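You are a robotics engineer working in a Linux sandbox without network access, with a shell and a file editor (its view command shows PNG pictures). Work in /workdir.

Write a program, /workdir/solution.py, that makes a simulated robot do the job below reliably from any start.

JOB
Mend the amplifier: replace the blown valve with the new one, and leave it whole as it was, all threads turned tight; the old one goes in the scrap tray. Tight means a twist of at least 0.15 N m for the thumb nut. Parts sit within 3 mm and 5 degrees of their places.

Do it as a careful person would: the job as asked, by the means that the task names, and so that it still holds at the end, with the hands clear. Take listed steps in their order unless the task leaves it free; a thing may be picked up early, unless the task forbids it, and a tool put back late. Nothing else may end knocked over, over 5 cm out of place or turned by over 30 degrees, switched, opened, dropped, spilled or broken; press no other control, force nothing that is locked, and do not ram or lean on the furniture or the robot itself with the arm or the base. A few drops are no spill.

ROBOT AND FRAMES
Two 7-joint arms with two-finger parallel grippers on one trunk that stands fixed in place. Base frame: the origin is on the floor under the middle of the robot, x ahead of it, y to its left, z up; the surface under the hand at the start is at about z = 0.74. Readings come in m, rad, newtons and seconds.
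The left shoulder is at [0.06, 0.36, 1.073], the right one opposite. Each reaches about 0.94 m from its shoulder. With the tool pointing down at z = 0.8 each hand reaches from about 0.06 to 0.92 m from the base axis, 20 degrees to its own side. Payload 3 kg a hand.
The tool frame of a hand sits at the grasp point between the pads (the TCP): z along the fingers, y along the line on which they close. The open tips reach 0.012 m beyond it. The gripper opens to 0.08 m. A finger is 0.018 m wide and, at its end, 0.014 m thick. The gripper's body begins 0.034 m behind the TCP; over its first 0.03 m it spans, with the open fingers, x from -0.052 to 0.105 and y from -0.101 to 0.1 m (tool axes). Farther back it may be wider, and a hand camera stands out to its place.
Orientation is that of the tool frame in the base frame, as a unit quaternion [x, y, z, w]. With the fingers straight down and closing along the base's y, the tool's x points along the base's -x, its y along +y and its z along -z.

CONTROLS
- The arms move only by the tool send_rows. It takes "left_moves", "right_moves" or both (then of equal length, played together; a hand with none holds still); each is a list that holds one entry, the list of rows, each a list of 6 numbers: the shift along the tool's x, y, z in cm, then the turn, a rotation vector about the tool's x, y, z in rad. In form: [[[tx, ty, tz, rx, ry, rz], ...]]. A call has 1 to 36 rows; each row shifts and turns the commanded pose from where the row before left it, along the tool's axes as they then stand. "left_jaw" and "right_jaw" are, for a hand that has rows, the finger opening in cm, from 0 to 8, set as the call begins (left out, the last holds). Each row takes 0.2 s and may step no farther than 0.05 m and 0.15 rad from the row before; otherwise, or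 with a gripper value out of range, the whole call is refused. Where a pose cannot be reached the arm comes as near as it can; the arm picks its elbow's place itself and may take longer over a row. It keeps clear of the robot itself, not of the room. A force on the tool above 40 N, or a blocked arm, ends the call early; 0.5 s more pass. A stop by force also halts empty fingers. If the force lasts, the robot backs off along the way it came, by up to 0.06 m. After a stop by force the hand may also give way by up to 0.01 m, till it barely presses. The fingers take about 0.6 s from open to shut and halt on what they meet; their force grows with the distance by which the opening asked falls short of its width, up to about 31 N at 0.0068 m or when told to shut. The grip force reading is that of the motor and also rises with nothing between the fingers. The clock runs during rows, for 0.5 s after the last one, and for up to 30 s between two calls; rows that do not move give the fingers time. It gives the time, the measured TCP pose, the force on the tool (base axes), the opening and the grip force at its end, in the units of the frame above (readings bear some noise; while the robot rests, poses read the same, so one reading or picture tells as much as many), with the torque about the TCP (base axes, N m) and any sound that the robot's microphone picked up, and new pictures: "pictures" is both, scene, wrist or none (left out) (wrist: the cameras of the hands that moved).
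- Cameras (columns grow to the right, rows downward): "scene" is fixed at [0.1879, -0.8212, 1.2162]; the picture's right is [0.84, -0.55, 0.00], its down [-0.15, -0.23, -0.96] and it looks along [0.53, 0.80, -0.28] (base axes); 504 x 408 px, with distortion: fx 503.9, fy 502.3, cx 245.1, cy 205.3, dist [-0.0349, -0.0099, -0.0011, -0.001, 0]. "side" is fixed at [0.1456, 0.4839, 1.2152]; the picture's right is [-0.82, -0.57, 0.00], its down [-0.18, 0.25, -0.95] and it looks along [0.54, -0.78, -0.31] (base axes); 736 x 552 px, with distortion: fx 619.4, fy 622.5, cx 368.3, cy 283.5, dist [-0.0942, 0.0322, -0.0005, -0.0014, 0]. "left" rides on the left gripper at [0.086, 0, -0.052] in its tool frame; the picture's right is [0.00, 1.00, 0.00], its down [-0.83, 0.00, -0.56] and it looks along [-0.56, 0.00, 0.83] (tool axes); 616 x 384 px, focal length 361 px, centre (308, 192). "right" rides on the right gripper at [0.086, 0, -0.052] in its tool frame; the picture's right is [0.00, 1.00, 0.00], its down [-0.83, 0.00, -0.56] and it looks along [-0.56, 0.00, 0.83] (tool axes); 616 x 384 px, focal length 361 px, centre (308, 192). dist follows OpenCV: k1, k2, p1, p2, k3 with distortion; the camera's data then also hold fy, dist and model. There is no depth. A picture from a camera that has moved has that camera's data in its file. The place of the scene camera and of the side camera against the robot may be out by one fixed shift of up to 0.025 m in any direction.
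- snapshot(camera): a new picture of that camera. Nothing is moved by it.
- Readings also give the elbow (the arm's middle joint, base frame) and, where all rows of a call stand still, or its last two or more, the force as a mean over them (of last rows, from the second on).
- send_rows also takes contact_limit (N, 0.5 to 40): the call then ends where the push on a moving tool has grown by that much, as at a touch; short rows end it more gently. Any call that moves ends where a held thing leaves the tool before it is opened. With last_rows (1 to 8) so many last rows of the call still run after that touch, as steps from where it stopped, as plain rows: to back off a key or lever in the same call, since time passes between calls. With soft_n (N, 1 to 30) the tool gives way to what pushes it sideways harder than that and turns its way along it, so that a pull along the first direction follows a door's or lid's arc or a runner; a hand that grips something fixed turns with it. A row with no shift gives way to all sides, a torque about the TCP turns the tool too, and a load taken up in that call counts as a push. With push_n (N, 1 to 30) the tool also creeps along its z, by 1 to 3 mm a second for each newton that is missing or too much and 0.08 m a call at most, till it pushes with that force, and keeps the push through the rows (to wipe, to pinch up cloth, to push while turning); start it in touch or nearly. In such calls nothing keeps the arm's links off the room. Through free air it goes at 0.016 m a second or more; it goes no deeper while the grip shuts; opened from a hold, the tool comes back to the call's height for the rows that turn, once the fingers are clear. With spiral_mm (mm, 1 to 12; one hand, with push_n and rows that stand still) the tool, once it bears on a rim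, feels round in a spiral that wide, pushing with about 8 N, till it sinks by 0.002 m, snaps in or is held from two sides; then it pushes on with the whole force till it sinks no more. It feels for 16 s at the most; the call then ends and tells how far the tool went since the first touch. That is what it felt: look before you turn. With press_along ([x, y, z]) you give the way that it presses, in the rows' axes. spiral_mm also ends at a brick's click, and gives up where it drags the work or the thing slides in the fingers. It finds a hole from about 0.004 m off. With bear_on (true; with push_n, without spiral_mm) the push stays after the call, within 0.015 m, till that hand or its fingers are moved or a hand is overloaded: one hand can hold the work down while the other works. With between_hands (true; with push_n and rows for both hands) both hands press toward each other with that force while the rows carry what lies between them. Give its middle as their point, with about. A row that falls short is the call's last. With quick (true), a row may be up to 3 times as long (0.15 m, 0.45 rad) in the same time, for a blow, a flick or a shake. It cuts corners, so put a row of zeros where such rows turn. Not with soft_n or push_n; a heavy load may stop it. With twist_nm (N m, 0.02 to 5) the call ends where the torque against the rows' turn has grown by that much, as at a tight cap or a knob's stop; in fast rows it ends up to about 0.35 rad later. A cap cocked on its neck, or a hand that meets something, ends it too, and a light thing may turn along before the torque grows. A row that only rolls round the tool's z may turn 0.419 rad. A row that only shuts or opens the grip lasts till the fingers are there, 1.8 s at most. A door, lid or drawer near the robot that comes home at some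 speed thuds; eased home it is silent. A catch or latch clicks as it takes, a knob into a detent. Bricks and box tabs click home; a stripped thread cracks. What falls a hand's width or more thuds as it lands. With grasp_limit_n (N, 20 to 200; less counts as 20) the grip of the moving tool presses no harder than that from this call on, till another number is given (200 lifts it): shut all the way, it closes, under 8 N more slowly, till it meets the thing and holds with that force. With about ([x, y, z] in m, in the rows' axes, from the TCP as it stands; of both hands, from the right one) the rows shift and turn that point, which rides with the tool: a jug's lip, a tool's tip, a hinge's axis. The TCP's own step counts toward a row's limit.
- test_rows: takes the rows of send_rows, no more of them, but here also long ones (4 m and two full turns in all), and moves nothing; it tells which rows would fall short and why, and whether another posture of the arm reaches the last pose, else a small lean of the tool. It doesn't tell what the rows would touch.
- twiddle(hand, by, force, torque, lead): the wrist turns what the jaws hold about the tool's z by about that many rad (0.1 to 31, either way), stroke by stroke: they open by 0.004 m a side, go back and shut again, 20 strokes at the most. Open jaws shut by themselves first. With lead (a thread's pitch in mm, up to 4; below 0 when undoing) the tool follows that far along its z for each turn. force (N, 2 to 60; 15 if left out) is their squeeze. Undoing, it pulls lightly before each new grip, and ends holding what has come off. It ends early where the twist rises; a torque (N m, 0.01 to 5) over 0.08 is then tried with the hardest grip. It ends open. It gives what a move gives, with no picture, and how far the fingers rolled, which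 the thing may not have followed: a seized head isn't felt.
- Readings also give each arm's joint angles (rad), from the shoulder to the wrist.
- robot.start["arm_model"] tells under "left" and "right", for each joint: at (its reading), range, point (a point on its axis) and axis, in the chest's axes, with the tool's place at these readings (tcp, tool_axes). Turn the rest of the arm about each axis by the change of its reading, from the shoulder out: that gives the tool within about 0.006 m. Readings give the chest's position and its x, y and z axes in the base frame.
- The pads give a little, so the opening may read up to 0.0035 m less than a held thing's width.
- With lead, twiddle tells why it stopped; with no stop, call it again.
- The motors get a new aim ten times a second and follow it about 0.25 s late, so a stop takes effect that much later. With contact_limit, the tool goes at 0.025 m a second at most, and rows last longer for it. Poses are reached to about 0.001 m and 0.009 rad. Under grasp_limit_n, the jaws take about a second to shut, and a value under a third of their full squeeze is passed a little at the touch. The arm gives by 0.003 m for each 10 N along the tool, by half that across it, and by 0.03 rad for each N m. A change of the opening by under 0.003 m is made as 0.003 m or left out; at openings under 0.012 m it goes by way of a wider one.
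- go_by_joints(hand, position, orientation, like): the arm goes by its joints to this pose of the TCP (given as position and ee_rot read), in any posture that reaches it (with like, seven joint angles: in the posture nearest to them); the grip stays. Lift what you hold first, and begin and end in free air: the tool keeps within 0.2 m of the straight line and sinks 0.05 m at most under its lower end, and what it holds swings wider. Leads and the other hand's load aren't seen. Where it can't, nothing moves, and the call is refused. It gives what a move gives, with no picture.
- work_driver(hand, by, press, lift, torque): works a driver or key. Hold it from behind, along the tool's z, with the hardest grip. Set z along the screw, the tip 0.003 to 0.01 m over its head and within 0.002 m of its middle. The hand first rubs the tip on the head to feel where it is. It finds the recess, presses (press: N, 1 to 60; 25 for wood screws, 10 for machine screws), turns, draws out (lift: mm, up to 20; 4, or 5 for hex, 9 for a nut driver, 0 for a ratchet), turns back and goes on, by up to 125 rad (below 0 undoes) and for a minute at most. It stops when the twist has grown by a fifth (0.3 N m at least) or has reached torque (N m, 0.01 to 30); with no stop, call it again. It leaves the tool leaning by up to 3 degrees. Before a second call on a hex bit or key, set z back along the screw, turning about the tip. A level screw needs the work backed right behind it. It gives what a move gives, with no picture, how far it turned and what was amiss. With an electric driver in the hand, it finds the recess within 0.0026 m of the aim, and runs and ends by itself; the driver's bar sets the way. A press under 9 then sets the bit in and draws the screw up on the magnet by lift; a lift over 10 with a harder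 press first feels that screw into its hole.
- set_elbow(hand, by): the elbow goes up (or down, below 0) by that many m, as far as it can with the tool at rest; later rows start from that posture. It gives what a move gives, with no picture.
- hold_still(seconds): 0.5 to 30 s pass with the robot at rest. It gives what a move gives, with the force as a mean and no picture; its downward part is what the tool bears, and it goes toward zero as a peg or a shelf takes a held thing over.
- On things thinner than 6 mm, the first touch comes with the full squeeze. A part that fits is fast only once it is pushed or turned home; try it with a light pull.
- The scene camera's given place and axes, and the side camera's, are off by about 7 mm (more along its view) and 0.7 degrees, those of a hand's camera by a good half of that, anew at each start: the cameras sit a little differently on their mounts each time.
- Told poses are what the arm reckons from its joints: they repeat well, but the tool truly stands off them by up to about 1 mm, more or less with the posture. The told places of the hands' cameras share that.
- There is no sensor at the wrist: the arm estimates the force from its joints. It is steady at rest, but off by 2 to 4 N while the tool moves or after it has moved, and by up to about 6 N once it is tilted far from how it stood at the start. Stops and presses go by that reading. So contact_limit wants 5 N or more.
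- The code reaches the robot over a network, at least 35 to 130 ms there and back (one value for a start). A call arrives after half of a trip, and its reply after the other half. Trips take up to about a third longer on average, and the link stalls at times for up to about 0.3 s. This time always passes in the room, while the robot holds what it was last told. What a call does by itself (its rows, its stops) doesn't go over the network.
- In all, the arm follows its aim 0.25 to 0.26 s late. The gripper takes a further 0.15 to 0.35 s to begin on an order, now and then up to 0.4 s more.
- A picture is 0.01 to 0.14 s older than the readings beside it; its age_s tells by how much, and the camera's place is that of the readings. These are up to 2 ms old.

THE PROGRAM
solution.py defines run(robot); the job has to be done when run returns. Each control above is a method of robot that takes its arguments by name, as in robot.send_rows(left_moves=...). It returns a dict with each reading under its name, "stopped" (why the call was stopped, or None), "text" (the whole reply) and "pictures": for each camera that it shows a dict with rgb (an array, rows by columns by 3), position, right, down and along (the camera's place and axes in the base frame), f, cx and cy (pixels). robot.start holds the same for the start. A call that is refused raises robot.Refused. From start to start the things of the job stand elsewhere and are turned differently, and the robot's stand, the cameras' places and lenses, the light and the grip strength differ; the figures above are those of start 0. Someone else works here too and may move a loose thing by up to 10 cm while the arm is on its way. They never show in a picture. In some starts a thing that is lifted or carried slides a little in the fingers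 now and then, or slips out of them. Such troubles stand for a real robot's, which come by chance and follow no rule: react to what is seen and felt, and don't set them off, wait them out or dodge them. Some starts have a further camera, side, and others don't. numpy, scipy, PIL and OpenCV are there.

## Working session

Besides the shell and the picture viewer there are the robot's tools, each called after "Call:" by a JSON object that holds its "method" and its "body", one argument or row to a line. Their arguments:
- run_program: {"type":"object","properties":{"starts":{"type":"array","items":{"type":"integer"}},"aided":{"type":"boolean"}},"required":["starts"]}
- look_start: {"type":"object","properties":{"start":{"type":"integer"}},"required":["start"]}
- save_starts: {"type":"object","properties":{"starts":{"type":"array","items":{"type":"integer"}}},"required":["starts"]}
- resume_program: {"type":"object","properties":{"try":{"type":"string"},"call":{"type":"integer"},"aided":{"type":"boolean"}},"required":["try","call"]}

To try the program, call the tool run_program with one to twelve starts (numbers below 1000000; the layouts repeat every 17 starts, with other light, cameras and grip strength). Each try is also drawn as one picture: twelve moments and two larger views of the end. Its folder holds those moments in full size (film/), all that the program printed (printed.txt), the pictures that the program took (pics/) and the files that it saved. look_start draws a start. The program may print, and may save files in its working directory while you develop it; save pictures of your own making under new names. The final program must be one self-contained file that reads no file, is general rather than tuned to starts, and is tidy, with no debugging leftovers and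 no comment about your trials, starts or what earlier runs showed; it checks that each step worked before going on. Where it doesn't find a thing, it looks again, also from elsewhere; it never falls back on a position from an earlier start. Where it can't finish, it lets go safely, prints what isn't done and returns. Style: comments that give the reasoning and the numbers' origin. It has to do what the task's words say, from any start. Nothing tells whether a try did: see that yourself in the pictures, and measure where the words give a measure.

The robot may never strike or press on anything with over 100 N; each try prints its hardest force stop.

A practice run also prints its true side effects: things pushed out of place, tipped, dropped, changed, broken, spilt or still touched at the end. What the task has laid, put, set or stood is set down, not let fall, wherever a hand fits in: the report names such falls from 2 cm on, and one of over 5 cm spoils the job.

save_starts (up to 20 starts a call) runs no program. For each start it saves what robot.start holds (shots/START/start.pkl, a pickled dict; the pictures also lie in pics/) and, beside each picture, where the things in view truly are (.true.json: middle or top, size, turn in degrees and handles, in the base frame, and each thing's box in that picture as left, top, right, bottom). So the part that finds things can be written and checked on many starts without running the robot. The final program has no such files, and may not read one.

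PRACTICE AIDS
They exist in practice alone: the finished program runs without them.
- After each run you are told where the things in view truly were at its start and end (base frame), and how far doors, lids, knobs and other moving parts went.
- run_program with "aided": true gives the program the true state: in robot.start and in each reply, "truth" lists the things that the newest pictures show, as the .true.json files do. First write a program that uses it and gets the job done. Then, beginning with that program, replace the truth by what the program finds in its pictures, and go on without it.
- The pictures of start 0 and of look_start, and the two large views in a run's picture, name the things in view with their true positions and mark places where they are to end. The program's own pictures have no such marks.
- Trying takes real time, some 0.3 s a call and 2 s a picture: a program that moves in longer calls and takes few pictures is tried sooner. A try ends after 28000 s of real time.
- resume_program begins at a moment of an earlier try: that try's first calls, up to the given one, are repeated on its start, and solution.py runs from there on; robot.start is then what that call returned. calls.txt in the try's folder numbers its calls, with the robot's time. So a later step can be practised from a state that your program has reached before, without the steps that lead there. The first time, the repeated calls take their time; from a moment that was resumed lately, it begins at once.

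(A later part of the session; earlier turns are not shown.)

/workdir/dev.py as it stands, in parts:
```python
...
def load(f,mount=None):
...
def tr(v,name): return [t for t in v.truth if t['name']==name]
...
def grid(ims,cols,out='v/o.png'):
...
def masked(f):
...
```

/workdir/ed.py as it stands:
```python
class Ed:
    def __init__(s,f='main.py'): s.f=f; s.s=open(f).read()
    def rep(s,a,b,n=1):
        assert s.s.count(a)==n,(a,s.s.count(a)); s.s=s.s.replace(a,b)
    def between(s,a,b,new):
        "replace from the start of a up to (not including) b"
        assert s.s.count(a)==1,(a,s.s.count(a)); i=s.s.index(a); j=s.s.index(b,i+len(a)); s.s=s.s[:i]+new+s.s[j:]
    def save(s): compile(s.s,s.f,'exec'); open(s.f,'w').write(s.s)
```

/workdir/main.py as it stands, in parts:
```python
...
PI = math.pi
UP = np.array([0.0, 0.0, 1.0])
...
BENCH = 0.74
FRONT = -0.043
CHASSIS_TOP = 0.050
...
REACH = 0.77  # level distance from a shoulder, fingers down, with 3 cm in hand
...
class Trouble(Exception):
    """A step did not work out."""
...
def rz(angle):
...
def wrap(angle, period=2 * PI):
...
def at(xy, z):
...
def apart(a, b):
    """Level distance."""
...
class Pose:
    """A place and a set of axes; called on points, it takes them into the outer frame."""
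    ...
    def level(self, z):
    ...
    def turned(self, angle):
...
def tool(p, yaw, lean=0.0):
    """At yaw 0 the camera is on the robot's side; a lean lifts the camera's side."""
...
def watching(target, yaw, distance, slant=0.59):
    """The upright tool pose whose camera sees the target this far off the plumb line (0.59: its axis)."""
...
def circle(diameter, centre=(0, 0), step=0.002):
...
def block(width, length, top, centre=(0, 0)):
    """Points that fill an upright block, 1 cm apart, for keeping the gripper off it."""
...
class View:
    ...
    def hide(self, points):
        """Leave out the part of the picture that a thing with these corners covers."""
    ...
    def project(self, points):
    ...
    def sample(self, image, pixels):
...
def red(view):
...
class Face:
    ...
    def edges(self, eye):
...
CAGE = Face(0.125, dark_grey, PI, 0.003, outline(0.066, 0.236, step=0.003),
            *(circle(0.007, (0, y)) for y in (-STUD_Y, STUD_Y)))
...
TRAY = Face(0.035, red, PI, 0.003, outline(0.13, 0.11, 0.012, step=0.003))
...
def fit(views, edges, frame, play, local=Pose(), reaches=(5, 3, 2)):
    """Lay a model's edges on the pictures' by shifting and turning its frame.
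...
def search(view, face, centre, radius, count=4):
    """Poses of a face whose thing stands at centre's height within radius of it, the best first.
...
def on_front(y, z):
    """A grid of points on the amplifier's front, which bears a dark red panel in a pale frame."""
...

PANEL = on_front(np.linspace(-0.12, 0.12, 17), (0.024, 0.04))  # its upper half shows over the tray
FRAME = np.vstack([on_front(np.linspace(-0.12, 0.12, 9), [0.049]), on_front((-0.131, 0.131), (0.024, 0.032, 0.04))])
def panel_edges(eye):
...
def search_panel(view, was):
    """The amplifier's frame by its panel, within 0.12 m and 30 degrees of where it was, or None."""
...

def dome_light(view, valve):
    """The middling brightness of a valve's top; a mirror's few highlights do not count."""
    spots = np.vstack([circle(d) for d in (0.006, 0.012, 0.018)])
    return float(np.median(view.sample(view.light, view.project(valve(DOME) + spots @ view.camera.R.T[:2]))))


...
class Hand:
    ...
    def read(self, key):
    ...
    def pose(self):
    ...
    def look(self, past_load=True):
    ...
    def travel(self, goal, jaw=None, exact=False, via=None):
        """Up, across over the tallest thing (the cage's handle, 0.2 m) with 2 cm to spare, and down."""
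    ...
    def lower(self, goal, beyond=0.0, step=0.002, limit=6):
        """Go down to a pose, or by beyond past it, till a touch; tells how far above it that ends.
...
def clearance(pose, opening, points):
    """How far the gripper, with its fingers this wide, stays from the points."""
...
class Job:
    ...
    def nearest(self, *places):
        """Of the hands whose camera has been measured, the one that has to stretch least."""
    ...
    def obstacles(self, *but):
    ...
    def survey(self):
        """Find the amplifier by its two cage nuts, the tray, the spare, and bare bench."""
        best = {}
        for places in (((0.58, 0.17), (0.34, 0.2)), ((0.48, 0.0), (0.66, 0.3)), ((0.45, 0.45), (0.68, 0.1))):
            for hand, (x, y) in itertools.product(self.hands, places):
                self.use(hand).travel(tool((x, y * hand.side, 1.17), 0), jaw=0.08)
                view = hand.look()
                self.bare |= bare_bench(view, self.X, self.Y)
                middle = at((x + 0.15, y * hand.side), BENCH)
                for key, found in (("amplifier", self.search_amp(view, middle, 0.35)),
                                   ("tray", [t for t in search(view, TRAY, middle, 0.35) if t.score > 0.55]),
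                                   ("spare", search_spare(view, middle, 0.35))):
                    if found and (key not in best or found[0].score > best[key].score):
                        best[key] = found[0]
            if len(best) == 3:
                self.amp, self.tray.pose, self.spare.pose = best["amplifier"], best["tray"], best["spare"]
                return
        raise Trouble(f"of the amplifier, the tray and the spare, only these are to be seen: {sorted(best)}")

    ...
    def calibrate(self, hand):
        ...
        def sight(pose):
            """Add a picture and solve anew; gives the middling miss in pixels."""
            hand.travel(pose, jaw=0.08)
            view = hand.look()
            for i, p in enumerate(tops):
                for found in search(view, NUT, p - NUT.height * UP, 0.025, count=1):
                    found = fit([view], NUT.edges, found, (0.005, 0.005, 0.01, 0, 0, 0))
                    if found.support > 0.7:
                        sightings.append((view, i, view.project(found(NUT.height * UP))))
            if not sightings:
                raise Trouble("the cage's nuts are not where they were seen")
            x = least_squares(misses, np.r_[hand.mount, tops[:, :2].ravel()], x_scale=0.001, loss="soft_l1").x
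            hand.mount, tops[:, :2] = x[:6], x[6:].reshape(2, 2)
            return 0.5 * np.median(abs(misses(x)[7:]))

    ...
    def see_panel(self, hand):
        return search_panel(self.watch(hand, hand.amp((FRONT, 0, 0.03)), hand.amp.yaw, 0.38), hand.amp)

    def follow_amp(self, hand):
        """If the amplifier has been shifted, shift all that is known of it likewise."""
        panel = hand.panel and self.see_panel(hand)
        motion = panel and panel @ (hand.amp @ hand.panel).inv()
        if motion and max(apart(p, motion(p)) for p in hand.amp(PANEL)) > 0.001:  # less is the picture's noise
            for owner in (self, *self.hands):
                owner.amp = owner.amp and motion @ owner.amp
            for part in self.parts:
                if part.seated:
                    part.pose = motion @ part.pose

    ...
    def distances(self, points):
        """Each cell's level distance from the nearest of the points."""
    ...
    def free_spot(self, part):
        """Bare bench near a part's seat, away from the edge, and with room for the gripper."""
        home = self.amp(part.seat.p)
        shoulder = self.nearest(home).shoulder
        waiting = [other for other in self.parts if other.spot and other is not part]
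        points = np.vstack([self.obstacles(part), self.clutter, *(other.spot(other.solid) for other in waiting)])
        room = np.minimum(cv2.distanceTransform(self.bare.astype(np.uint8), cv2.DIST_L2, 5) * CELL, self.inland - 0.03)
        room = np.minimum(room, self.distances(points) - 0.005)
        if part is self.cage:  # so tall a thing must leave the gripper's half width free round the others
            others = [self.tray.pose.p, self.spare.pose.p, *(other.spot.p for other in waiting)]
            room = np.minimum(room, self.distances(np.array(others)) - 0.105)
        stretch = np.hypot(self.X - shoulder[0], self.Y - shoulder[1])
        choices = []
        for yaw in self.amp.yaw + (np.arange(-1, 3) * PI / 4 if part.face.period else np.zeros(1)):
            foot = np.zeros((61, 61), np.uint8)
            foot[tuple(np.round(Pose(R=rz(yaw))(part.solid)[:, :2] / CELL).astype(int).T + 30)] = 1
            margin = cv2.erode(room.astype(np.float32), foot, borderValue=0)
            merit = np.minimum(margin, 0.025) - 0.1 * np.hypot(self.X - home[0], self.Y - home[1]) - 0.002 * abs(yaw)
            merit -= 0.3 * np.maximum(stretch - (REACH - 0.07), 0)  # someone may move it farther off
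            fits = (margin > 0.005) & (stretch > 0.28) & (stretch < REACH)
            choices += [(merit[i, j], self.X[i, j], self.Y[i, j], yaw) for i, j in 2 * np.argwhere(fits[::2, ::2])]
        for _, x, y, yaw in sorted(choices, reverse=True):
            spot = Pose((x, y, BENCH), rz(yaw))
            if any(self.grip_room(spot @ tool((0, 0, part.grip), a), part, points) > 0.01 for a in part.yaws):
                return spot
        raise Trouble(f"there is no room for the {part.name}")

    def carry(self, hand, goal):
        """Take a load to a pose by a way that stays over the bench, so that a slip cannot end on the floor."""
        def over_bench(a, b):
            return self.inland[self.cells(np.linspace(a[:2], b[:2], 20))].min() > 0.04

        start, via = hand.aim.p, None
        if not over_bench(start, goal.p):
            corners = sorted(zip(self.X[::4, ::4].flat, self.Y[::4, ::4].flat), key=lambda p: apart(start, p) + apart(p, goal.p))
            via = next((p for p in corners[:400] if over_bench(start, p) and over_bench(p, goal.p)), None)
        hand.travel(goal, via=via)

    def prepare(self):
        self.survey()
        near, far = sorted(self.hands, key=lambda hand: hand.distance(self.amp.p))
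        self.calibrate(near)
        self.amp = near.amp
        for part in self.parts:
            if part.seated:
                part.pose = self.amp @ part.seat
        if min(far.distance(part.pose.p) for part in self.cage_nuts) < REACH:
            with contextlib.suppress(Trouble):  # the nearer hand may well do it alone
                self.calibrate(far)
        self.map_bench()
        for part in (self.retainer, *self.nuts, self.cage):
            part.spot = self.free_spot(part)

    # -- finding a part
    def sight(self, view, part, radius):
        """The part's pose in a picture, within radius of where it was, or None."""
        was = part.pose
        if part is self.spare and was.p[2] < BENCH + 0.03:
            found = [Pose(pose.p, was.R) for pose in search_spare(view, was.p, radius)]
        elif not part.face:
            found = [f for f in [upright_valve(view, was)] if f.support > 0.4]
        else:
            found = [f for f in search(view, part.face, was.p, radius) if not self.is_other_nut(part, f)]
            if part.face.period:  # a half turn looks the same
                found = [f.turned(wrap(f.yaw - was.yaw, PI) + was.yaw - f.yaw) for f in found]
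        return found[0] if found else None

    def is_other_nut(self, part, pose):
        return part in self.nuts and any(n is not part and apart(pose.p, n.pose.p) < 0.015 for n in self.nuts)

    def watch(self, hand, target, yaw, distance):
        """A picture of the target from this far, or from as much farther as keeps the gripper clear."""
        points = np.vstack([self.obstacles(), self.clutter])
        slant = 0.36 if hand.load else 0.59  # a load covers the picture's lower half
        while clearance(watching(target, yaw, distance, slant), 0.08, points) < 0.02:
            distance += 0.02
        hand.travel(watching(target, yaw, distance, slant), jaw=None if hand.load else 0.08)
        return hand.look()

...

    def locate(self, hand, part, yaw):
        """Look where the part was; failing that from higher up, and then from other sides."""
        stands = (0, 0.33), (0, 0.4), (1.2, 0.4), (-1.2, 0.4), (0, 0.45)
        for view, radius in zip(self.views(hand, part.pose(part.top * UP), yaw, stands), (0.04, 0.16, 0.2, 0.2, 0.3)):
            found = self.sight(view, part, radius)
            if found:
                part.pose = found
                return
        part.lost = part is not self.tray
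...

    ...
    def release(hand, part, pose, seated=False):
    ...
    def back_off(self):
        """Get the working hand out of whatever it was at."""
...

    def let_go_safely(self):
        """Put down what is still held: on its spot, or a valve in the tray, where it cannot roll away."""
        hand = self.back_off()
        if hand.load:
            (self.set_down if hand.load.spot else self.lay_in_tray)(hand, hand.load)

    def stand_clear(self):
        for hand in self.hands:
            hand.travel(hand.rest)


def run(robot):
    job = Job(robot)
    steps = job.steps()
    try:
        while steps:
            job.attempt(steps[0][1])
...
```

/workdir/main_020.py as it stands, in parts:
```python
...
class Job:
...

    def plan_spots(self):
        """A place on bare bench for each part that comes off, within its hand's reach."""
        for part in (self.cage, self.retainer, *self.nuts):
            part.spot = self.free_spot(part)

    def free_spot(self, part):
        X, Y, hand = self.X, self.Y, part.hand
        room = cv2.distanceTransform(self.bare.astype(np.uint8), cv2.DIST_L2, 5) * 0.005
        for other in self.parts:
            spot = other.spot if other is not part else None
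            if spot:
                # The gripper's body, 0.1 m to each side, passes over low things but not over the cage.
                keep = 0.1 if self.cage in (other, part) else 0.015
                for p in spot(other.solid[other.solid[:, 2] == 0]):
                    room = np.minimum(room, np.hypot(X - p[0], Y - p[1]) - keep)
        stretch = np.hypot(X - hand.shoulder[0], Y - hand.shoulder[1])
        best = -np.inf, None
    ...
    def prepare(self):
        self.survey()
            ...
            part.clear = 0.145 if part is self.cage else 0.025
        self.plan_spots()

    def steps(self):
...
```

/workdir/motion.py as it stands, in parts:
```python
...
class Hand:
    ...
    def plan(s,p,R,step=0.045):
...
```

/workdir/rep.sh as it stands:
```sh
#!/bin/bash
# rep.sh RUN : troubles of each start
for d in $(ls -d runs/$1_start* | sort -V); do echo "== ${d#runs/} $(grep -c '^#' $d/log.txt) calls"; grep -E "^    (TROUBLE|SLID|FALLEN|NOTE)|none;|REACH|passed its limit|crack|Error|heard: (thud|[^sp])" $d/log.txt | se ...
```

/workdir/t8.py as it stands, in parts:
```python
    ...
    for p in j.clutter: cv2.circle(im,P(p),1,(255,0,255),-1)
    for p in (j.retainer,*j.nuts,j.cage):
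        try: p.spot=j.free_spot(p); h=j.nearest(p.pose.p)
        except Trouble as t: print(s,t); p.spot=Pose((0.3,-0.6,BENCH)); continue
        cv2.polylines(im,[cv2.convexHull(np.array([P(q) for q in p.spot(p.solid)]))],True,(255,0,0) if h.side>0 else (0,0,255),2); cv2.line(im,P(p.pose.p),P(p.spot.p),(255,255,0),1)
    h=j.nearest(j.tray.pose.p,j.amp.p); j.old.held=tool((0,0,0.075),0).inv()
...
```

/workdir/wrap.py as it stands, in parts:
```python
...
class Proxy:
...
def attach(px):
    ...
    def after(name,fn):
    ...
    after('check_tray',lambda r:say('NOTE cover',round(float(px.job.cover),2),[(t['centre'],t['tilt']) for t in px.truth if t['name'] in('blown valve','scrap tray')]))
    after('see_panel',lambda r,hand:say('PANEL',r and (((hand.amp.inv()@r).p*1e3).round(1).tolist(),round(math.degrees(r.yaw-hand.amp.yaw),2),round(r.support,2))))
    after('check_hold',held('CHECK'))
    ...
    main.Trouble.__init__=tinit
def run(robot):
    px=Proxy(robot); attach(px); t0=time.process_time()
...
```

View /workdir/v/o.png

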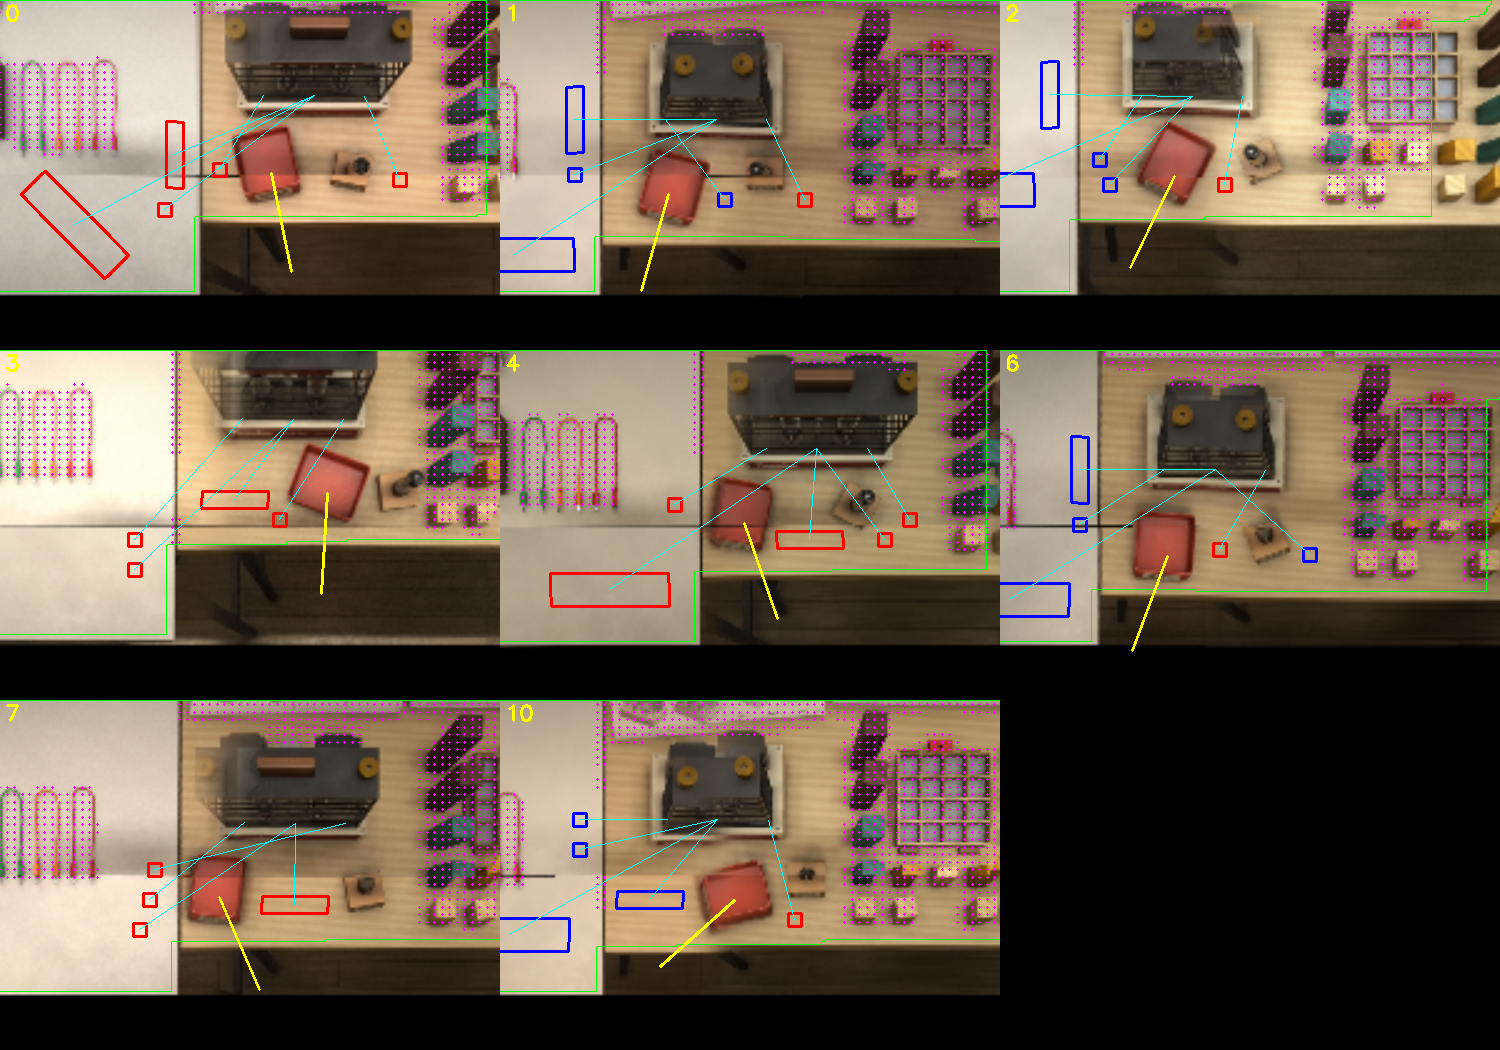

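```bash
cd /workdir && python - <<'EOF'
from ed import Ed
e=Ed()
e.rep('''        for _, x, y, yaw in sorted(choices, reverse=True):
            spot = Pose((x, y, BENCH), rz(yaw))
''','''        for merit, x, y, yaw in sorted(choices, reverse=True):
            spot = Pose((x, y, BENCH), rz(yaw))
            spot.merit = merit
''')
e.rep('''        for part in (self.retainer, *self.nuts, self.cage):
            part.spot = self.free_spot(part)
''','''        self.plan_spots()
''')
e.rep('''    def carry(self, hand, goal):''','''    def plan_spots(self):
        """Whichever part chooses first may crowd out the others, so several orders are compared."""
        parts, plans = [self.retainer, *self.nuts], []
        for turn_ in (0, 1, 4):
            for part in self.parts:
                part.spot = None
            with contextlib.suppress(Trouble):
                for part in parts[:turn_] + [self.cage] + parts[turn_:]:
                    part.spot = self.free_spot(part)
                plans.append({part: part.spot for part in self.parts if part.spot})
        if not plans:
            raise Trouble("there is no room on the bench for the parts")
        for part, spot in max(plans, key=lambda plan: sum(spot.merit for spot in plan.values())).items():
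            part.spot = spot

    def carry(self, hand, goal):''')
e.rep("((0.58, 0.17), (0.34, 0.2)),","((0.58, 0.17), (0.28, 0.22)),")
e.rep("""            room = np.minimum(room, self.distances(np.array(others)) - 0.105)""","""            room = np.minimum(room, self.distances(np.array(others)) - 0.105)""")
e.rep("""            others = [self.tray.pose.p, self.spare.pose.p, *(other.spot.p for other in waiting)]
""","""            others = [self.tray.pose.p, self.spare.pose.p, *(o.spot.p for o in waiting if o not in self.cage_nuts)]
""")
e.save()
s=open('t8.py').read()
s=s.replace("""    for p in (j.retainer,*j.nuts,j.cage):
        try: p.spot=j.free_spot(p); h=j.nearest(p.pose.p)
        except Trouble as t: print(s,t); p.spot=Pose((0.3,-0.6,BENCH)); continue
""","""    j.plan_spots()
    for p in (j.retainer,*j.nuts,j.cage):
        h=j.nearest(p.pose.p)
""")
open('t8.py','w').write(s)
EOF
rm v/o.png; python t8.py
```

```text
0 10 10.6 [0.69, 0.7, 0.48, 0.62, 0.7]
1 9 7.1 [0.6, 0.58, 0.48, 0.43, 0.48]
2 9 5.6 [0.43, 0.65, 0.59, 0.53, 0.49]
3 8 20.4 [0.7, 0.63, 0.55, 0.73, 0.77]
4 7 13.8 [0.7, 0.49, 0.5, 0.7, 0.46]
6 7 8.2 [0.42, 0.61, 0.57, 0.5, 0.69]
7 8 31.1 [0.7, 0.48, 0.72, 0.76, 0.77]
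10 9 17.0 [0.37, 0.49, 0.45, 0.61, 0.55]
```

```bash
cd /workdir && python - <<'EOF'
from ed import Ed
e=Ed()
e.rep("merit -= 0.3 * np.maximum","merit -= 0.5 * np.maximum")
e.rep("""        choices = []
        for yaw in self.amp.yaw""","""        fit_for = (stretch > 0.28) & (stretch < REACH) & (self.distances(points[points[:, 2] > BENCH + 0.045]) > 0.055)
        choices = []
        for yaw in self.amp.yaw""")
e.rep("""            fits = (margin > 0.005) & (stretch > 0.28) & (stretch < REACH)
""","""            fits = fit_for & (margin > 0.005)
""")
e.rep("fit_for","open_",2)
e.save()
EOF
python t8.py; cat solution.py
```

```text
0 10 5.6 [0.69, 0.7, 0.48, 0.62, 0.7]
1 9 3.8 [0.6, 0.58, 0.48, 0.43, 0.48]
2 9 1.9 [0.43, 0.65, 0.59, 0.53, 0.49]
3 8 6.5 [0.7, 0.63, 0.55, 0.73, 0.77]
4 7 5.3 [0.7, 0.49, 0.5, 0.7, 0.46]
6 7 3.1 [0.42, 0.61, 0.57, 0.5, 0.69]
7 8 6.1 [0.7, 0.48, 0.72, 0.76, 0.77]
10 9 3.2 [0.37, 0.49, 0.45, 0.61, 0.55]
import sys
sys.path.insert(0,'/workdir')
from wrap import run
```

Call:
{"method": "run_program", "body": {
  "starts": [1,3,7],
  "aided": true
}}

```text
start 1: the program ran to its end; ended at 740 s after 576 calls; force stops 0; side effects: wj valve blown is still touched; picture: runs/021_start1/film.png
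truly, at the start (base frame, m): valve retainer middle [0.656, 0.005, 0.884], turned -90.0 degrees; valve cage middle [0.656, 0.005, 0.864], turned -90.0 degrees; valve middle [0.656, 0.05, 0.837], turned -90.0 degrees; valve middle [0.544, -0.095, 0.794], turned -90.0 degrees; thumb nut middle [0.656, 0.005, 0.895], turned -90.0 degrees; thumb nut middle [0.656, 0.106, 0.922], turned -90.0 degrees; thumb nut middle [0.656, -0.096, 0.922], turned -90.0 degrees; blown valve middle [0.656, -0.04, 0.837], turned -90.0 degrees; scrap top [0.511, 0.093, 0.744], turned -105.0 degrees; diffuser block middle [0.693, -0.28, 0.793], turned -95.0 degrees; diffuser block middle [0.617, -0.283, 0.781], turned -91.0 degrees; diffuser block middle [0.541, -0.283, 0.781], turned -96.0 degrees; diffuser block middle [0.769, -0.28, 0.793], turned -92.0 degrees; red plug middle [0.554, 0.406, 0.746], turned 90.0 degrees; diffuser block middle [0.538, -0.36, 0.769], turned -87.0 degrees
truly, at the end (base frame, m): valve retainer middle [0.48, -0.04, 0.744], turned -90.0 degrees; valve cage middle [0.662, 0.31, 0.814], turned 0.0 degrees; valve middle [0.656, 0.05, 0.837], turned -90.0 degrees; valve middle [0.544, -0.095, 0.794], turned -90.0 degrees; thumb nut middle [0.5, 0.212, 0.747], turned -1.0 degrees; thumb nut middle [0.469, 0.3, 0.747], turned 22.0 degrees; thumb nut middle [0.489, -0.161, 0.747], turned 45.0 degrees; blown valve middle [0.299, -0.619, 1.11], turned -134.0 degrees; scrap top [0.511, 0.093, 0.744], turned -105.0 degrees; diffuser block middle [0.465, -0.51, 0.757], turned -85.0 degrees
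Stopped: the tray has been moved. Not done: lay the blown valve in the tray; see that it lies there; fit the new valve; put the retainer back; do up the retainer's nut; put the cage back; do up the right cage nut; do up the left cage nut.

start 3: the program ran to its end; ended at 657 s after 486 calls; force stops 0; side effects: wj valve blown is still touched; picture: runs/021_start3/film.png
truly, at the start (base frame, m): valve retainer middle [0.756, -0.145, 0.884], turned -90.0 degrees; valve cage middle [0.756, -0.145, 0.864], turned -90.0 degrees; valve middle [0.756, -0.1, 0.837], turned -90.0 degrees; valve middle [0.611, -0.35, 0.794], turned -82.0 degrees; thumb nut middle [0.756, -0.145, 0.895], turned -90.0 degrees; thumb nut middle [0.756, -0.044, 0.922], turned -90.0 degrees; thumb nut middle [0.756, -0.246, 0.922], turned -90.0 degrees; blown valve middle [0.756, -0.19, 0.837], turned -90.0 degrees; scrap top [0.621, -0.216, 0.744], turned -20.0 degrees; red plug middle [0.654, 0.256, 0.746], turned 90.0 degrees; red plug middle [0.654, 0.294, 0.746], turned 90.0 degrees; diffuser block middle [0.641, -0.433, 0.781], turned -96.0 degrees; valve holder middle [0.611, -0.35, 0.751], turned -82.0 degrees; red patch lead middle [0.753, 0.275, 0.743]; diffuser block middle [0.565, -0.435, 0.757], turned -90.0 degrees; orange plug middle [0.654, 0.328, 0.746], turned 90.0 degrees
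truly, at the end (base frame, m): valve retainer middle [0.604, -0.028, 0.744], turned -90.0 degrees; valve cage middle [0.499, 0.192, 0.814], turned 0.0 degrees; valve middle [0.755, -0.1, 0.837], turned -90.0 degrees; valve middle [0.611, -0.35, 0.794], turned -82.0 degrees; thumb nut middle [0.47, 0.291, 0.747], turned -125.0 degrees; thumb nut middle [0.401, 0.289, 0.747], turned 75.0 degrees; thumb nut middle [0.561, -0.13, 0.747], turned 93.0 degrees; blown valve middle [0.299, -0.619, 1.12], turned -135.0 degrees; scrap top [0.621, -0.216, 0.744], turned -20.0 degrees
Stopped: the tray has been moved. Not done: lay the blown valve in the tray; see that it lies there; fit the new valve; put the retainer back; do up the retainer's nut; put the cage back; do up the right cage nut; do up the left cage nut.

start 7: the program ran to its end; ended at 728 s after 512 calls; force stops 0; side effects: wj valve blown is still touched; picture: runs/021_start7/film.png
truly, at the start (base frame, m): valve retainer middle [0.656, -0.145, 0.884], turned -90.0 degrees; valve cage middle [0.656, -0.145, 0.864], turned -90.0 degrees; valve middle [0.656, -0.1, 0.837], turned -90.0 degrees; valve middle [0.511, -0.285, 0.794], turned -80.0 degrees; thumb nut middle [0.656, -0.145, 0.895], turned -90.0 degrees; thumb nut middle [0.656, -0.044, 0.922], turned -90.0 degrees; thumb nut middle [0.656, -0.246, 0.922], turned -90.0 degrees; blown valve middle [0.656, -0.19, 0.837], turned -90.0 degrees; scrap top [0.516, 0.008, 0.744], turned -97.0 degrees; diffuser block middle [0.541, -0.433, 0.781], turned -96.0 degrees; diffuser block middle [0.465, -0.435, 0.757], turned -90.0 degrees; scrap tray middle [0.516, 0.008, 0.757], turned -97.0 degrees; red patch lead middle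 [0.653, 0.275, 0.743]; diffuser block middle [0.617, -0.433, 0.781], turned -91.0 degrees; valve holder middle [0.511, -0.285, 0.751], turned -80.0 degrees; valve amplifier middle [0.693, -0.145, 0.832], turned -90.0 degrees
truly, at the end (base frame, m): valve retainer middle [0.501, -0.148, 0.744], turned -90.0 degrees; valve cage middle [0.5, 0.182, 0.814], turned 0.0 degrees; valve middle [0.655, -0.1, 0.837], turned -90.0 degrees; valve middle [0.511, -0.285, 0.794], turned -80.0 degrees; thumb nut middle [0.296, 0.151, 0.747], turned -5.0 degrees; thumb nut middle [0.35, 0.268, 0.747], turned 74.0 degrees; thumb nut middle [0.32, 0.191, 0.747], turned 103.0 degrees; blown valve middle [0.299, -0.619, 1.121], turned -134.0 degrees; scrap top [0.516, 0.008, 0.744], turned -97.0 degrees; diffuser block middle [0.465, -0.66, 0.757], turned -85.0 degrees; diffuser block middle [0.465, -0.51, 0.757], turned -84.0 degrees
Stopped: the tray has been moved. Not done: lay the blown valve in the tray; see that it lies there; fit the new valve; put the retainer back; do up the retainer's nut; put the cage back; do up the right cage nut; do up the left cage nut.
```

```bash
cd /workdir && ./rep.sh 021 200 8; grep -hE "CAL|PANEL" runs/021_start{1,3,7}/log.txt | cut -c1-150; python sheet.py 3 0.8 $(for s in 1 3 7; do ls runs/021_start$s/*scrap_old-lay_in_tray* | head -1; done)
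```

```text
== 021_start1 466 calls
    SLID cage #266 t>put_aside>take>take_off_seat>lift>move z=0.987 d=[-0.3, 0.2, 57.5] tilt -0->-0 o=0.0
    TROUBLE the cage slipped out of the fingers
    FALLEN cage at [0.6576, 0.005, 0.8645] yaw -0.0 tilt 0.0 ERR [0.6, 0.0, 0.5] yaw -0.0 truetilt 0
    SIGHT cage none; truth [([0.657, 0.005, 0.864], 0)]
    SIGHT cage none; truth [([0.657, 0.005, 0.864], 0)]
    SIGHT scrap tray none; truth [([0.511, 0.093, 0.757], 0)]
    TROUBLE the tray has been moved
    SIGHT scrap tray none; truth [([0.511, 0.093, 0.757], 0)]
== 021_start3 403 calls
    TROUBLE there is no room for the cage
    SIGHT scrap tray none; truth [([0.621, -0.216, 0.757], 0)]
    TROUBLE the tray has been moved
    SIGHT scrap tray none; truth [([0.621, -0.216, 0.757], 0)]
    TROUBLE the tray has been moved
    SLID blown valve #404 attempt>scrap_old>lay_in_tray>move z=0.935 d=[-1.9, 0.3, 0.8] tilt -0->-5 o=0.0273
    SIGHT scrap tray none; truth [([0.621, -0.216, 0.757], 0)]
    SLID blown valve #410 attempt>scrap_old>lay_in_tray>move z=1.041 d=[-0.1, -0.2, -0.2] tilt -5->4 o=0.0273
== 021_start7 423 calls
#61 REACH attempt>prepare>calibrate>sight>travel>move>in_reach left hand would fall short: row 4 (row 4: the arm is stretched; short by 0.01 m and 0.035 rad; no clear posture reaches the last pose fro
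#62 REACH attempt>prepare>calibrate>sight>travel>move>in_reach left hand would fall short: row 2, 3, 4 (row 2: the arm is stretched; short by 0.01 m and 0.035 rad; no clear posture reaches the last po
#63 REACH attempt>prepare>calibrate>sight>travel>move>in_reach left hand would fall short: row 13, 14, 15, 16 (row 13: joint 7 at its end (1 is at the shoulder); short by 0.001 m and 0.14 rad; no clea
#64 REACH attempt>prepare>calibrate>sight>travel>move>in_reach left hand would fall short: row 2, 3, 4, 5, 6, 7, 8, 9, 10, 11, 12, 13, 14, 15, 16 (row 2: the arm is stretched; short by 0.01 m and 0.03
    TROUBLE the left hand did not get to [ 0.613 -0.19   1.093]: out of reach
    SIGHT scrap tray none; truth [([0.516, 0.008, 0.757], 0)]
    TROUBLE the tray has been moved
    SIGHT scrap tray none; truth [([0.516, 0.008, 0.757], 0)]
    PANEL ([2.3, -0.1, 0.0], -0.06, np.float64(0.87))
    CAL left [-2.7, -1.8, -4.8, 3.8, 2.5, 1.9] [0.6562, 0.0049, 0.74] -0.03 [[0.656, 0.005, 0.864]]
    PANEL ([2.3, 0.9, 0.0], -0.05, np.float64(0.83))
    CAL right [2.9, -4.8, 9.3, -1.0, -0.5, -11.7] [0.6573, 0.0045, 0.74] -0.02 [[0.656, 0.005, 0.864]]
    PANEL ([1.8, 0.8, 0.0], 0.03, np.float64(0.92))
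    PANEL ([1.5, 0.7, 0.0], 0.05, np.float64(0.92))
    PANEL ([2.4, 0.8, 0.0], -0.08, np.float64(0.9))
    PANEL ([2.6, 0.5, 0.0], -0.07, np.float64(0.91))
    PANEL ([2.6, 0.5, 0.0], -0.18, np.float64(0.92))
    PANEL ([3.7, 0.7, 0.0], 0.52, np.float64(0.8))
    CAL right [-0.2, -5.4, 1.7, -4.8, 2.5, -5.4] [0.7558, -0.1456, 0.74] 0.04 [[0.756, -0.145, 0.864]]
    PANEL ([1.5, -0.0, 0.0], 0.22, np.float64(0.99))
    PANEL ([3.6, 0.6, 0.0], 0.51, np.float64(1.0))
    PANEL None
    PANEL ([4.7, -25.5, 0.0], 0.6, np.float64(0.8))
    PANEL ([2.7, 27.4, 0.0], 0.55, np.float64(0.94))
    PANEL ([2.0, 0.1, 0.0], -0.03, np.float64(1.0))
    CAL right [1.8, -4.7, -4.0, -9.7, 2.9, -2.3] [0.6557, -0.1464, 0.74] -0.04 [[0.656, -0.145, 0.864]]
    PANEL ([0.9, 0.1, 0.0], 0.12, np.float64(0.99))
    PANEL ([2.0, -0.2, 0.0], 0.0, np.float64(1.0))
    PANEL ([1.7, 0.1, 0.0], -0.03, np.float64(0.99))
    PANEL ([2.1, 0.2, 0.0], -0.05, np.float64(0.99))
    PANEL ([2.0, 0.5, 0.0], -0.07, np.float64(0.97))
```

View /workdir/v/o.png

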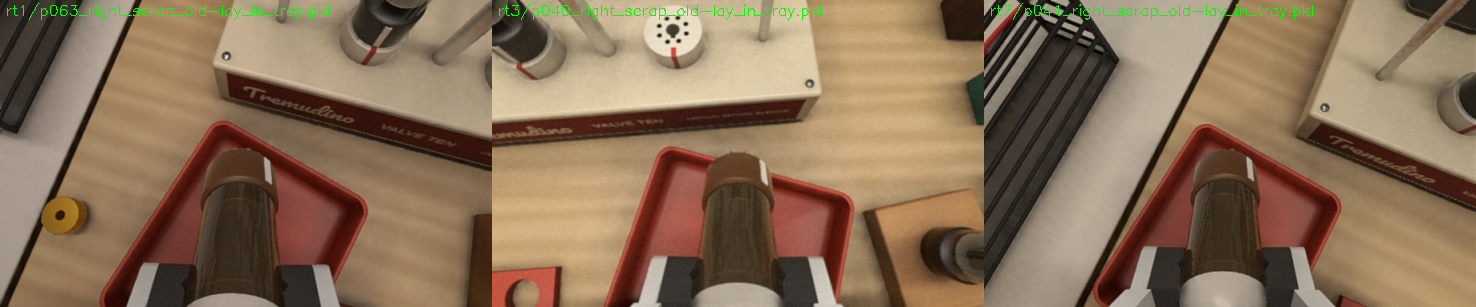

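```bash
cd /workdir && cat > t9.py <<'EOF'
from dev import *
def full(f):
    v=masked(f)
    if v.meta.get('load'):
        sol={'nut':block(.025,.025,.014),'cage':block(.066,.236,.125),'retainer':block(.034,.132,.008),'valve':block(.03,.03,.092)}[v.meta['load'].split()[-1]]
        v.hide((v.tool@Pose(*v.meta['held']))(sol))
    return v
if __name__=='__main__':
  for s in (1,3,7):
    for f in sorted(glob.glob(f'runs/021_start{s}/*scrap_old-lay_in_tray*'))[:3]:
        v=full(f); t=tr(v,'scrap')[0]; T=Pose(at(t['top'],BENCH),rz(np.radians(t['yaw']+90)))
        out=[]
        for d in ((0,0),(0.02,0),(0,0.03),(-0.04,0.02)):
            G=Pose(T.p+[*d,0],T.R); p=fit([v],TRAY.edges,G,(0.003,0.003,0,0,0,0.03),reaches=(8,5,3,2)); out.append((round(float(p.support),2),round(apart(p.p,G.p)*1e3,1)))
        print(s,out)
  ims=[]
  for f in sorted(glob.glob('runs/021_start3/*see_panel*'))[:6]:
    v=full(f); im=(v.rgb*(0.5+0.5*v.usable[...,None])).astype(np.uint8)[:,:,::-1].copy(); 
    a=Pose(*v.meta['amp']); p=search_panel(v,a)
    if p:
        for q in v.project(p(panel_edges(0)[0])): cv2.circle(im,tuple(q.astype(int)),1,(0,255,0),-1)
    ims.append(im[:300,60:560])
  grid(ims,3)
EOF
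python t9.py; grep -n -A14 "FALLEN cage" runs/021_start1/log.txt | grep -E "PIC|SIGHT" | cut -c1-150
```

```text
1 [(0.82, 0.8), (0.22, 2.4), (0.16, 1.2), (0.04, 0.8)]
1 [(0.76, 0.9), (0.21, 1.7), (0.16, 1.8), (0.03, 0.2)]
1 [(0.71, 0.7), (0.24, 2.4), (0.16, 2.1), (0.03, 1.9)]
3 [(0.71, 1.0), (0.21, 1.4), (0.18, 1.3), (0.03, 1.3)]
3 [(0.61, 1.8), (0.18, 1.0), (0.18, 0.7), (0.03, 1.1)]
3 [(0.71, 1.3), (0.3, 3.4), (0.19, 1.9), (0.06, 2.3)]
7 [(0.74, 1.5), (0.24, 2.6), (0.16, 2.1), (0.06, 3.3)]
7 [(0.71, 1.3), (0.21, 2.3), (0.14, 2.1), (0.09, 3.6)]
7 [(0.74, 1.5), (0.22, 2.5), (0.16, 1.6), (0.08, 3.5)]
262-#280 t=383 PIC p042_left_views-watch.pkl
263-    SIGHT cage at [0.6577, 0.0056, 0.8645] yaw 0.0 tilt 0.0 ERR [0.7, 0.6, 0.5] yaw 0.0 truetilt 0
265-#283 t=385 PIC p043_left_take-fetch.pkl
266-    SIGHT cage none; truth [([0.657, 0.005, 0.864], 0)]
268-#286 t=387 PIC p044_left_views-watch.pkl
269-    SIGHT cage at [0.6575, 0.0036, 0.8645] yaw 0.0 tilt 0.0 ERR [0.5, -1.4, 0.5] yaw 0.0 truetilt 0
271-#289 t=389 PIC p045_left_take-fetch.pkl
272-    SIGHT cage none; truth [([0.657, 0.005, 0.864], 0)]
274-#292 t=391 PIC p046_left_views-watch.pkl
```

View /workdir/v/o.png

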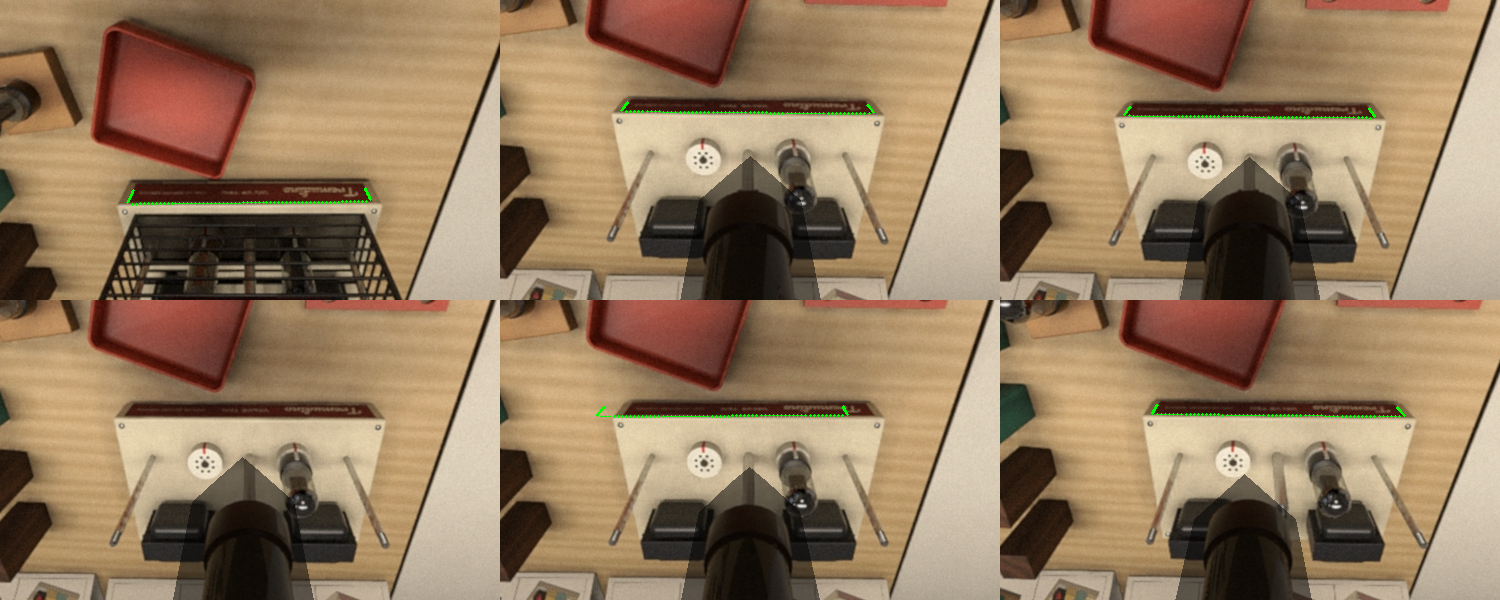

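```bash
cd /workdir && cat > t10.py <<'EOF'
from dev import *
ims=[]
for f in sorted(glob.glob('runs/021_start1/p04[3-7]*take-fetch*'))+sorted(glob.glob('runs/021_start1/*put_aside-set_down*'))[2:3]:
    v=masked(f); t=tr(v,'valve cage')[0]; c=np.array(t['centre'])-0.0745*UP; G=Pose(c,rz(np.radians(t['yaw']+90)))
    r=search(v,CAGE,c,0.012); p=fit([v],CAGE.edges,G,(0.003,0.003,0,0,0,0.03))
    print(f[-30:],[(round(float(x.score),2),round(float(x.support),2)) for x in r],p.support,(p.p-c)*1e3)
    im=v.rgb.astype(np.uint8)[:,:,::-1].copy()
    for q in v.project(p(CAGE.points)): cv2.circle(im,tuple(q.astype(int)),1,(0,255,0),-1)
    ims.append(im)
grid(ims[::2][:1]+ims[-1:],2)
EOF
python t10.py
```

```text
tart1/p043_left_take-fetch.pkl [(0.28, 0.89)] 0.8948412928087958 [ 0.36 -2.3   0.  ]
tart1/p045_left_take-fetch.pkl [(0.28, 0.9)] 0.8973349546774839 [ 0.31 -1.44  0.  ]
tart1/p047_left_take-fetch.pkl [(0.28, 0.84)] 0.844079125445822 [ 0.43 -2.52  0.  ]
50_left_put_aside-set_down.pkl [(0.49, 0.98)] 0.98214287 [1.13 0.06 0.  ]
```

View /workdir/v/o.png

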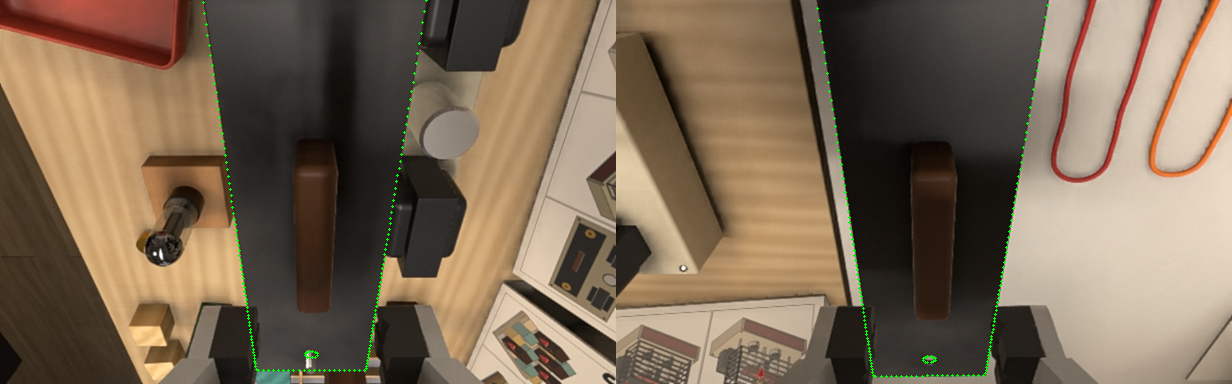

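```bash
cd /workdir && python - <<'EOF'
from ed import Ed
e=Ed()
e.between('PANEL = on_front(','def dome_light(view, valve):','''# Points on the panel's upper half, which shows over the tray, and round it; crowded at its ends.
PANEL = on_front([-0.121, -0.115, *np.linspace(-0.11, 0.11, 7), 0.115, 0.121], (0.024, 0.04))
FRAME = np.vstack([on_front(np.linspace(-0.12, 0.12, 9), [0.049]), on_front((-0.137, -0.13, 0.13, 0.137), (0.024, 0.04))])


def panel_edges(eye):
    """The panel's top and ends, and the sides of the chassis' top as far back as the cage's middle."""
    top, ends = on_front(np.linspace(-0.12, 0.12, 40), [0.044]), on_front((-0.1255, 0.1255), np.linspace(0.02, 0.041, 10))
    sides = [(x, y, CHASSIS_TOP) for x in np.linspace(FRONT + 0.004, 0, 10) for y in (-0.134, 0.134)]
    return np.vstack([top, ends, sides]), np.repeat(np.eye(3)[[1, 2, 0]], (40, 20, 20), 0)


def search_panel(views, was):
    """The amplifier's frame by its panel, within 0.12 m and 30 degrees of where it was, or None."""
    colours = [red(view) for view in views]
    shifts = np.array(list(itertools.product(np.arange(-0.12, 0.121, 0.003), repeat=2))) @ np.eye(3)[:2]

    def redness(points):
        return np.mean([view.sample(colour, view.project(points + shifts[:, None])) for view, colour in zip(views, colours)], (0, 2))

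    guesses = []
    for pose in map(was.turned, np.radians(np.arange(-30, 31, 2))):
        score = redness(pose(PANEL)) - redness(pose(FRAME))
        guesses.append((score.max(), Pose(pose.p + shifts[score.argmax()], pose.R)))
    score, guess = max(guesses, key=lambda g: g[0])
    pose = fit(views, panel_edges, guess, (0.005, 0.005, 0, 0, 0, 0.05), reaches=(4, 3, 2, 2))
    pose.score = score
    return pose if score > 0.4 and pose.support > 0.65 else None


''')
e.rep('''        return search_panel(self.watch(hand, hand.amp((FRONT, 0, 0.03)), hand.amp.yaw, 0.38), hand.amp)
''','''        views = list(self.views(hand, hand.amp((FRONT, 0, 0.03)), hand.amp.yaw, ((0.3, 0.36, 0.8), (-0.3, 0.36, 0.8))))
        return search_panel(views, hand.amp) if len(views) == 2 else None
''')
e.rep("> 0.001:  # less is the picture's noise","> 0.0015:  # less may be the pictures' noise")
e.between('    def watch(self, hand, target, yaw, distance):','    def locate(self','''    def watch(self, hand, target, yaw, distance, slant=None):
        """A picture of the target from this far, or from as much farther as keeps the gripper clear."""
        points = np.vstack([self.obstacles(), self.clutter])
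        slant = slant or (0.36 if hand.load else 0.59)  # a load covers the picture's middle
        while clearance(watching(target, yaw, distance, slant), 0.08, points) < 0.02:
            distance += 0.02
        hand.travel(watching(target, yaw, distance, slant), jaw=None if hand.load else 0.08)
        return hand.look()

    def views(self, hand, target, yaw, stands):
        """Pictures from those of the stands (a swing round the target, a distance) that are in reach."""
        for swing, *stand in stands:
            try:
                yield self.watch(hand, target, yaw + swing, *stand)
            except Slipped:
                raise
            except Trouble:
                continue

''')
e.rep('''                found = [f.turned(wrap(f.yaw - was.yaw, PI) + was.yaw - f.yaw) for f in found]
        return found[0] if found else None
''','''                found = [f.turned(wrap(f.yaw - was.yaw, PI) + was.yaw - f.yaw) for f in found]
                # From close by too little of a large thing shows for the search, but enough for its edges.
                found += [f for f in [fit([view], part.face.edges, was, (0.002, 0.002, 0, 0, 0, 0.02), reaches=(8, 5, 3, 2))]
                          if f.support > 0.5]
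        return found[0] if found else None
''')
e.rep('''            hand.travel(pose, jaw=0.08)
            view = hand.look()
            for i, p in enumerate(tops):''','''            with contextlib.suppress(Trouble):  # a picture from as near as the arm gets will do
                hand.travel(pose, jaw=0.08)
            view = hand.look()
            for i, p in enumerate(tops):''')
e.between('    def let_go_safely(self):','def run(robot):','''    def let_go_safely(self):
        """Put down what is still held: on its spot, or a valve in the tray, where it cannot roll away."""
        hand = self.back_off()
        if hand.load:
            with contextlib.suppress(*self.failures):
                (self.set_down if hand.load.spot else self.lay_in_tray)(hand, hand.load)
        if hand.load:  # failing that, on whatever is below
            hand.lower(hand.aim.level(BENCH), step=0.01, limit=8)
            self.release(hand, hand.load, hand.pose @ hand.load.held)

    def stand_clear(self):
        for hand in self.hands:
            hand.travel(hand.rest)


''')
e.save()
e=Ed('wrap.py')
e.rep("round(r.support,2))))","round(float(r.support),2),round(float(r.score),2))))\n    after('pick_blown',lambda r:px.job.see_panel(px.job.active))")
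e.save()
EOF
sed -n 1,6p runs/021_start7/calls.txt; grep -n "pick_blown" runs/021_start7/log.txt | head -3
```

```text
1 0.1 s test_rows
2 2.3 s send_rows
3 2.4 s test_rows
4 4.4 s send_rows
5 4.5 s snapshot
6 7.1 s test_rows
353:#361 t=555 r attempt>pick_blown>views>watch>travel>move  p=[0.5004, -0.1495, 0.9716] yaw=1.571 q7=-1.13 el=1.39 F=[-0.2, -0.6, 1.7] Tz=-0.05 o=0.0534 g=0.1 
354:#363 t=557 r attempt>pick_blown>views>watch>travel>move jaw=8.0 p=[0.6308, -0.1462, 0.9839] yaw=-0.000 q7=0.38 el=1.35 F=[0.2, -0.8, 0.3] Tz=0.0 o=0.0796 g=0.1 
```

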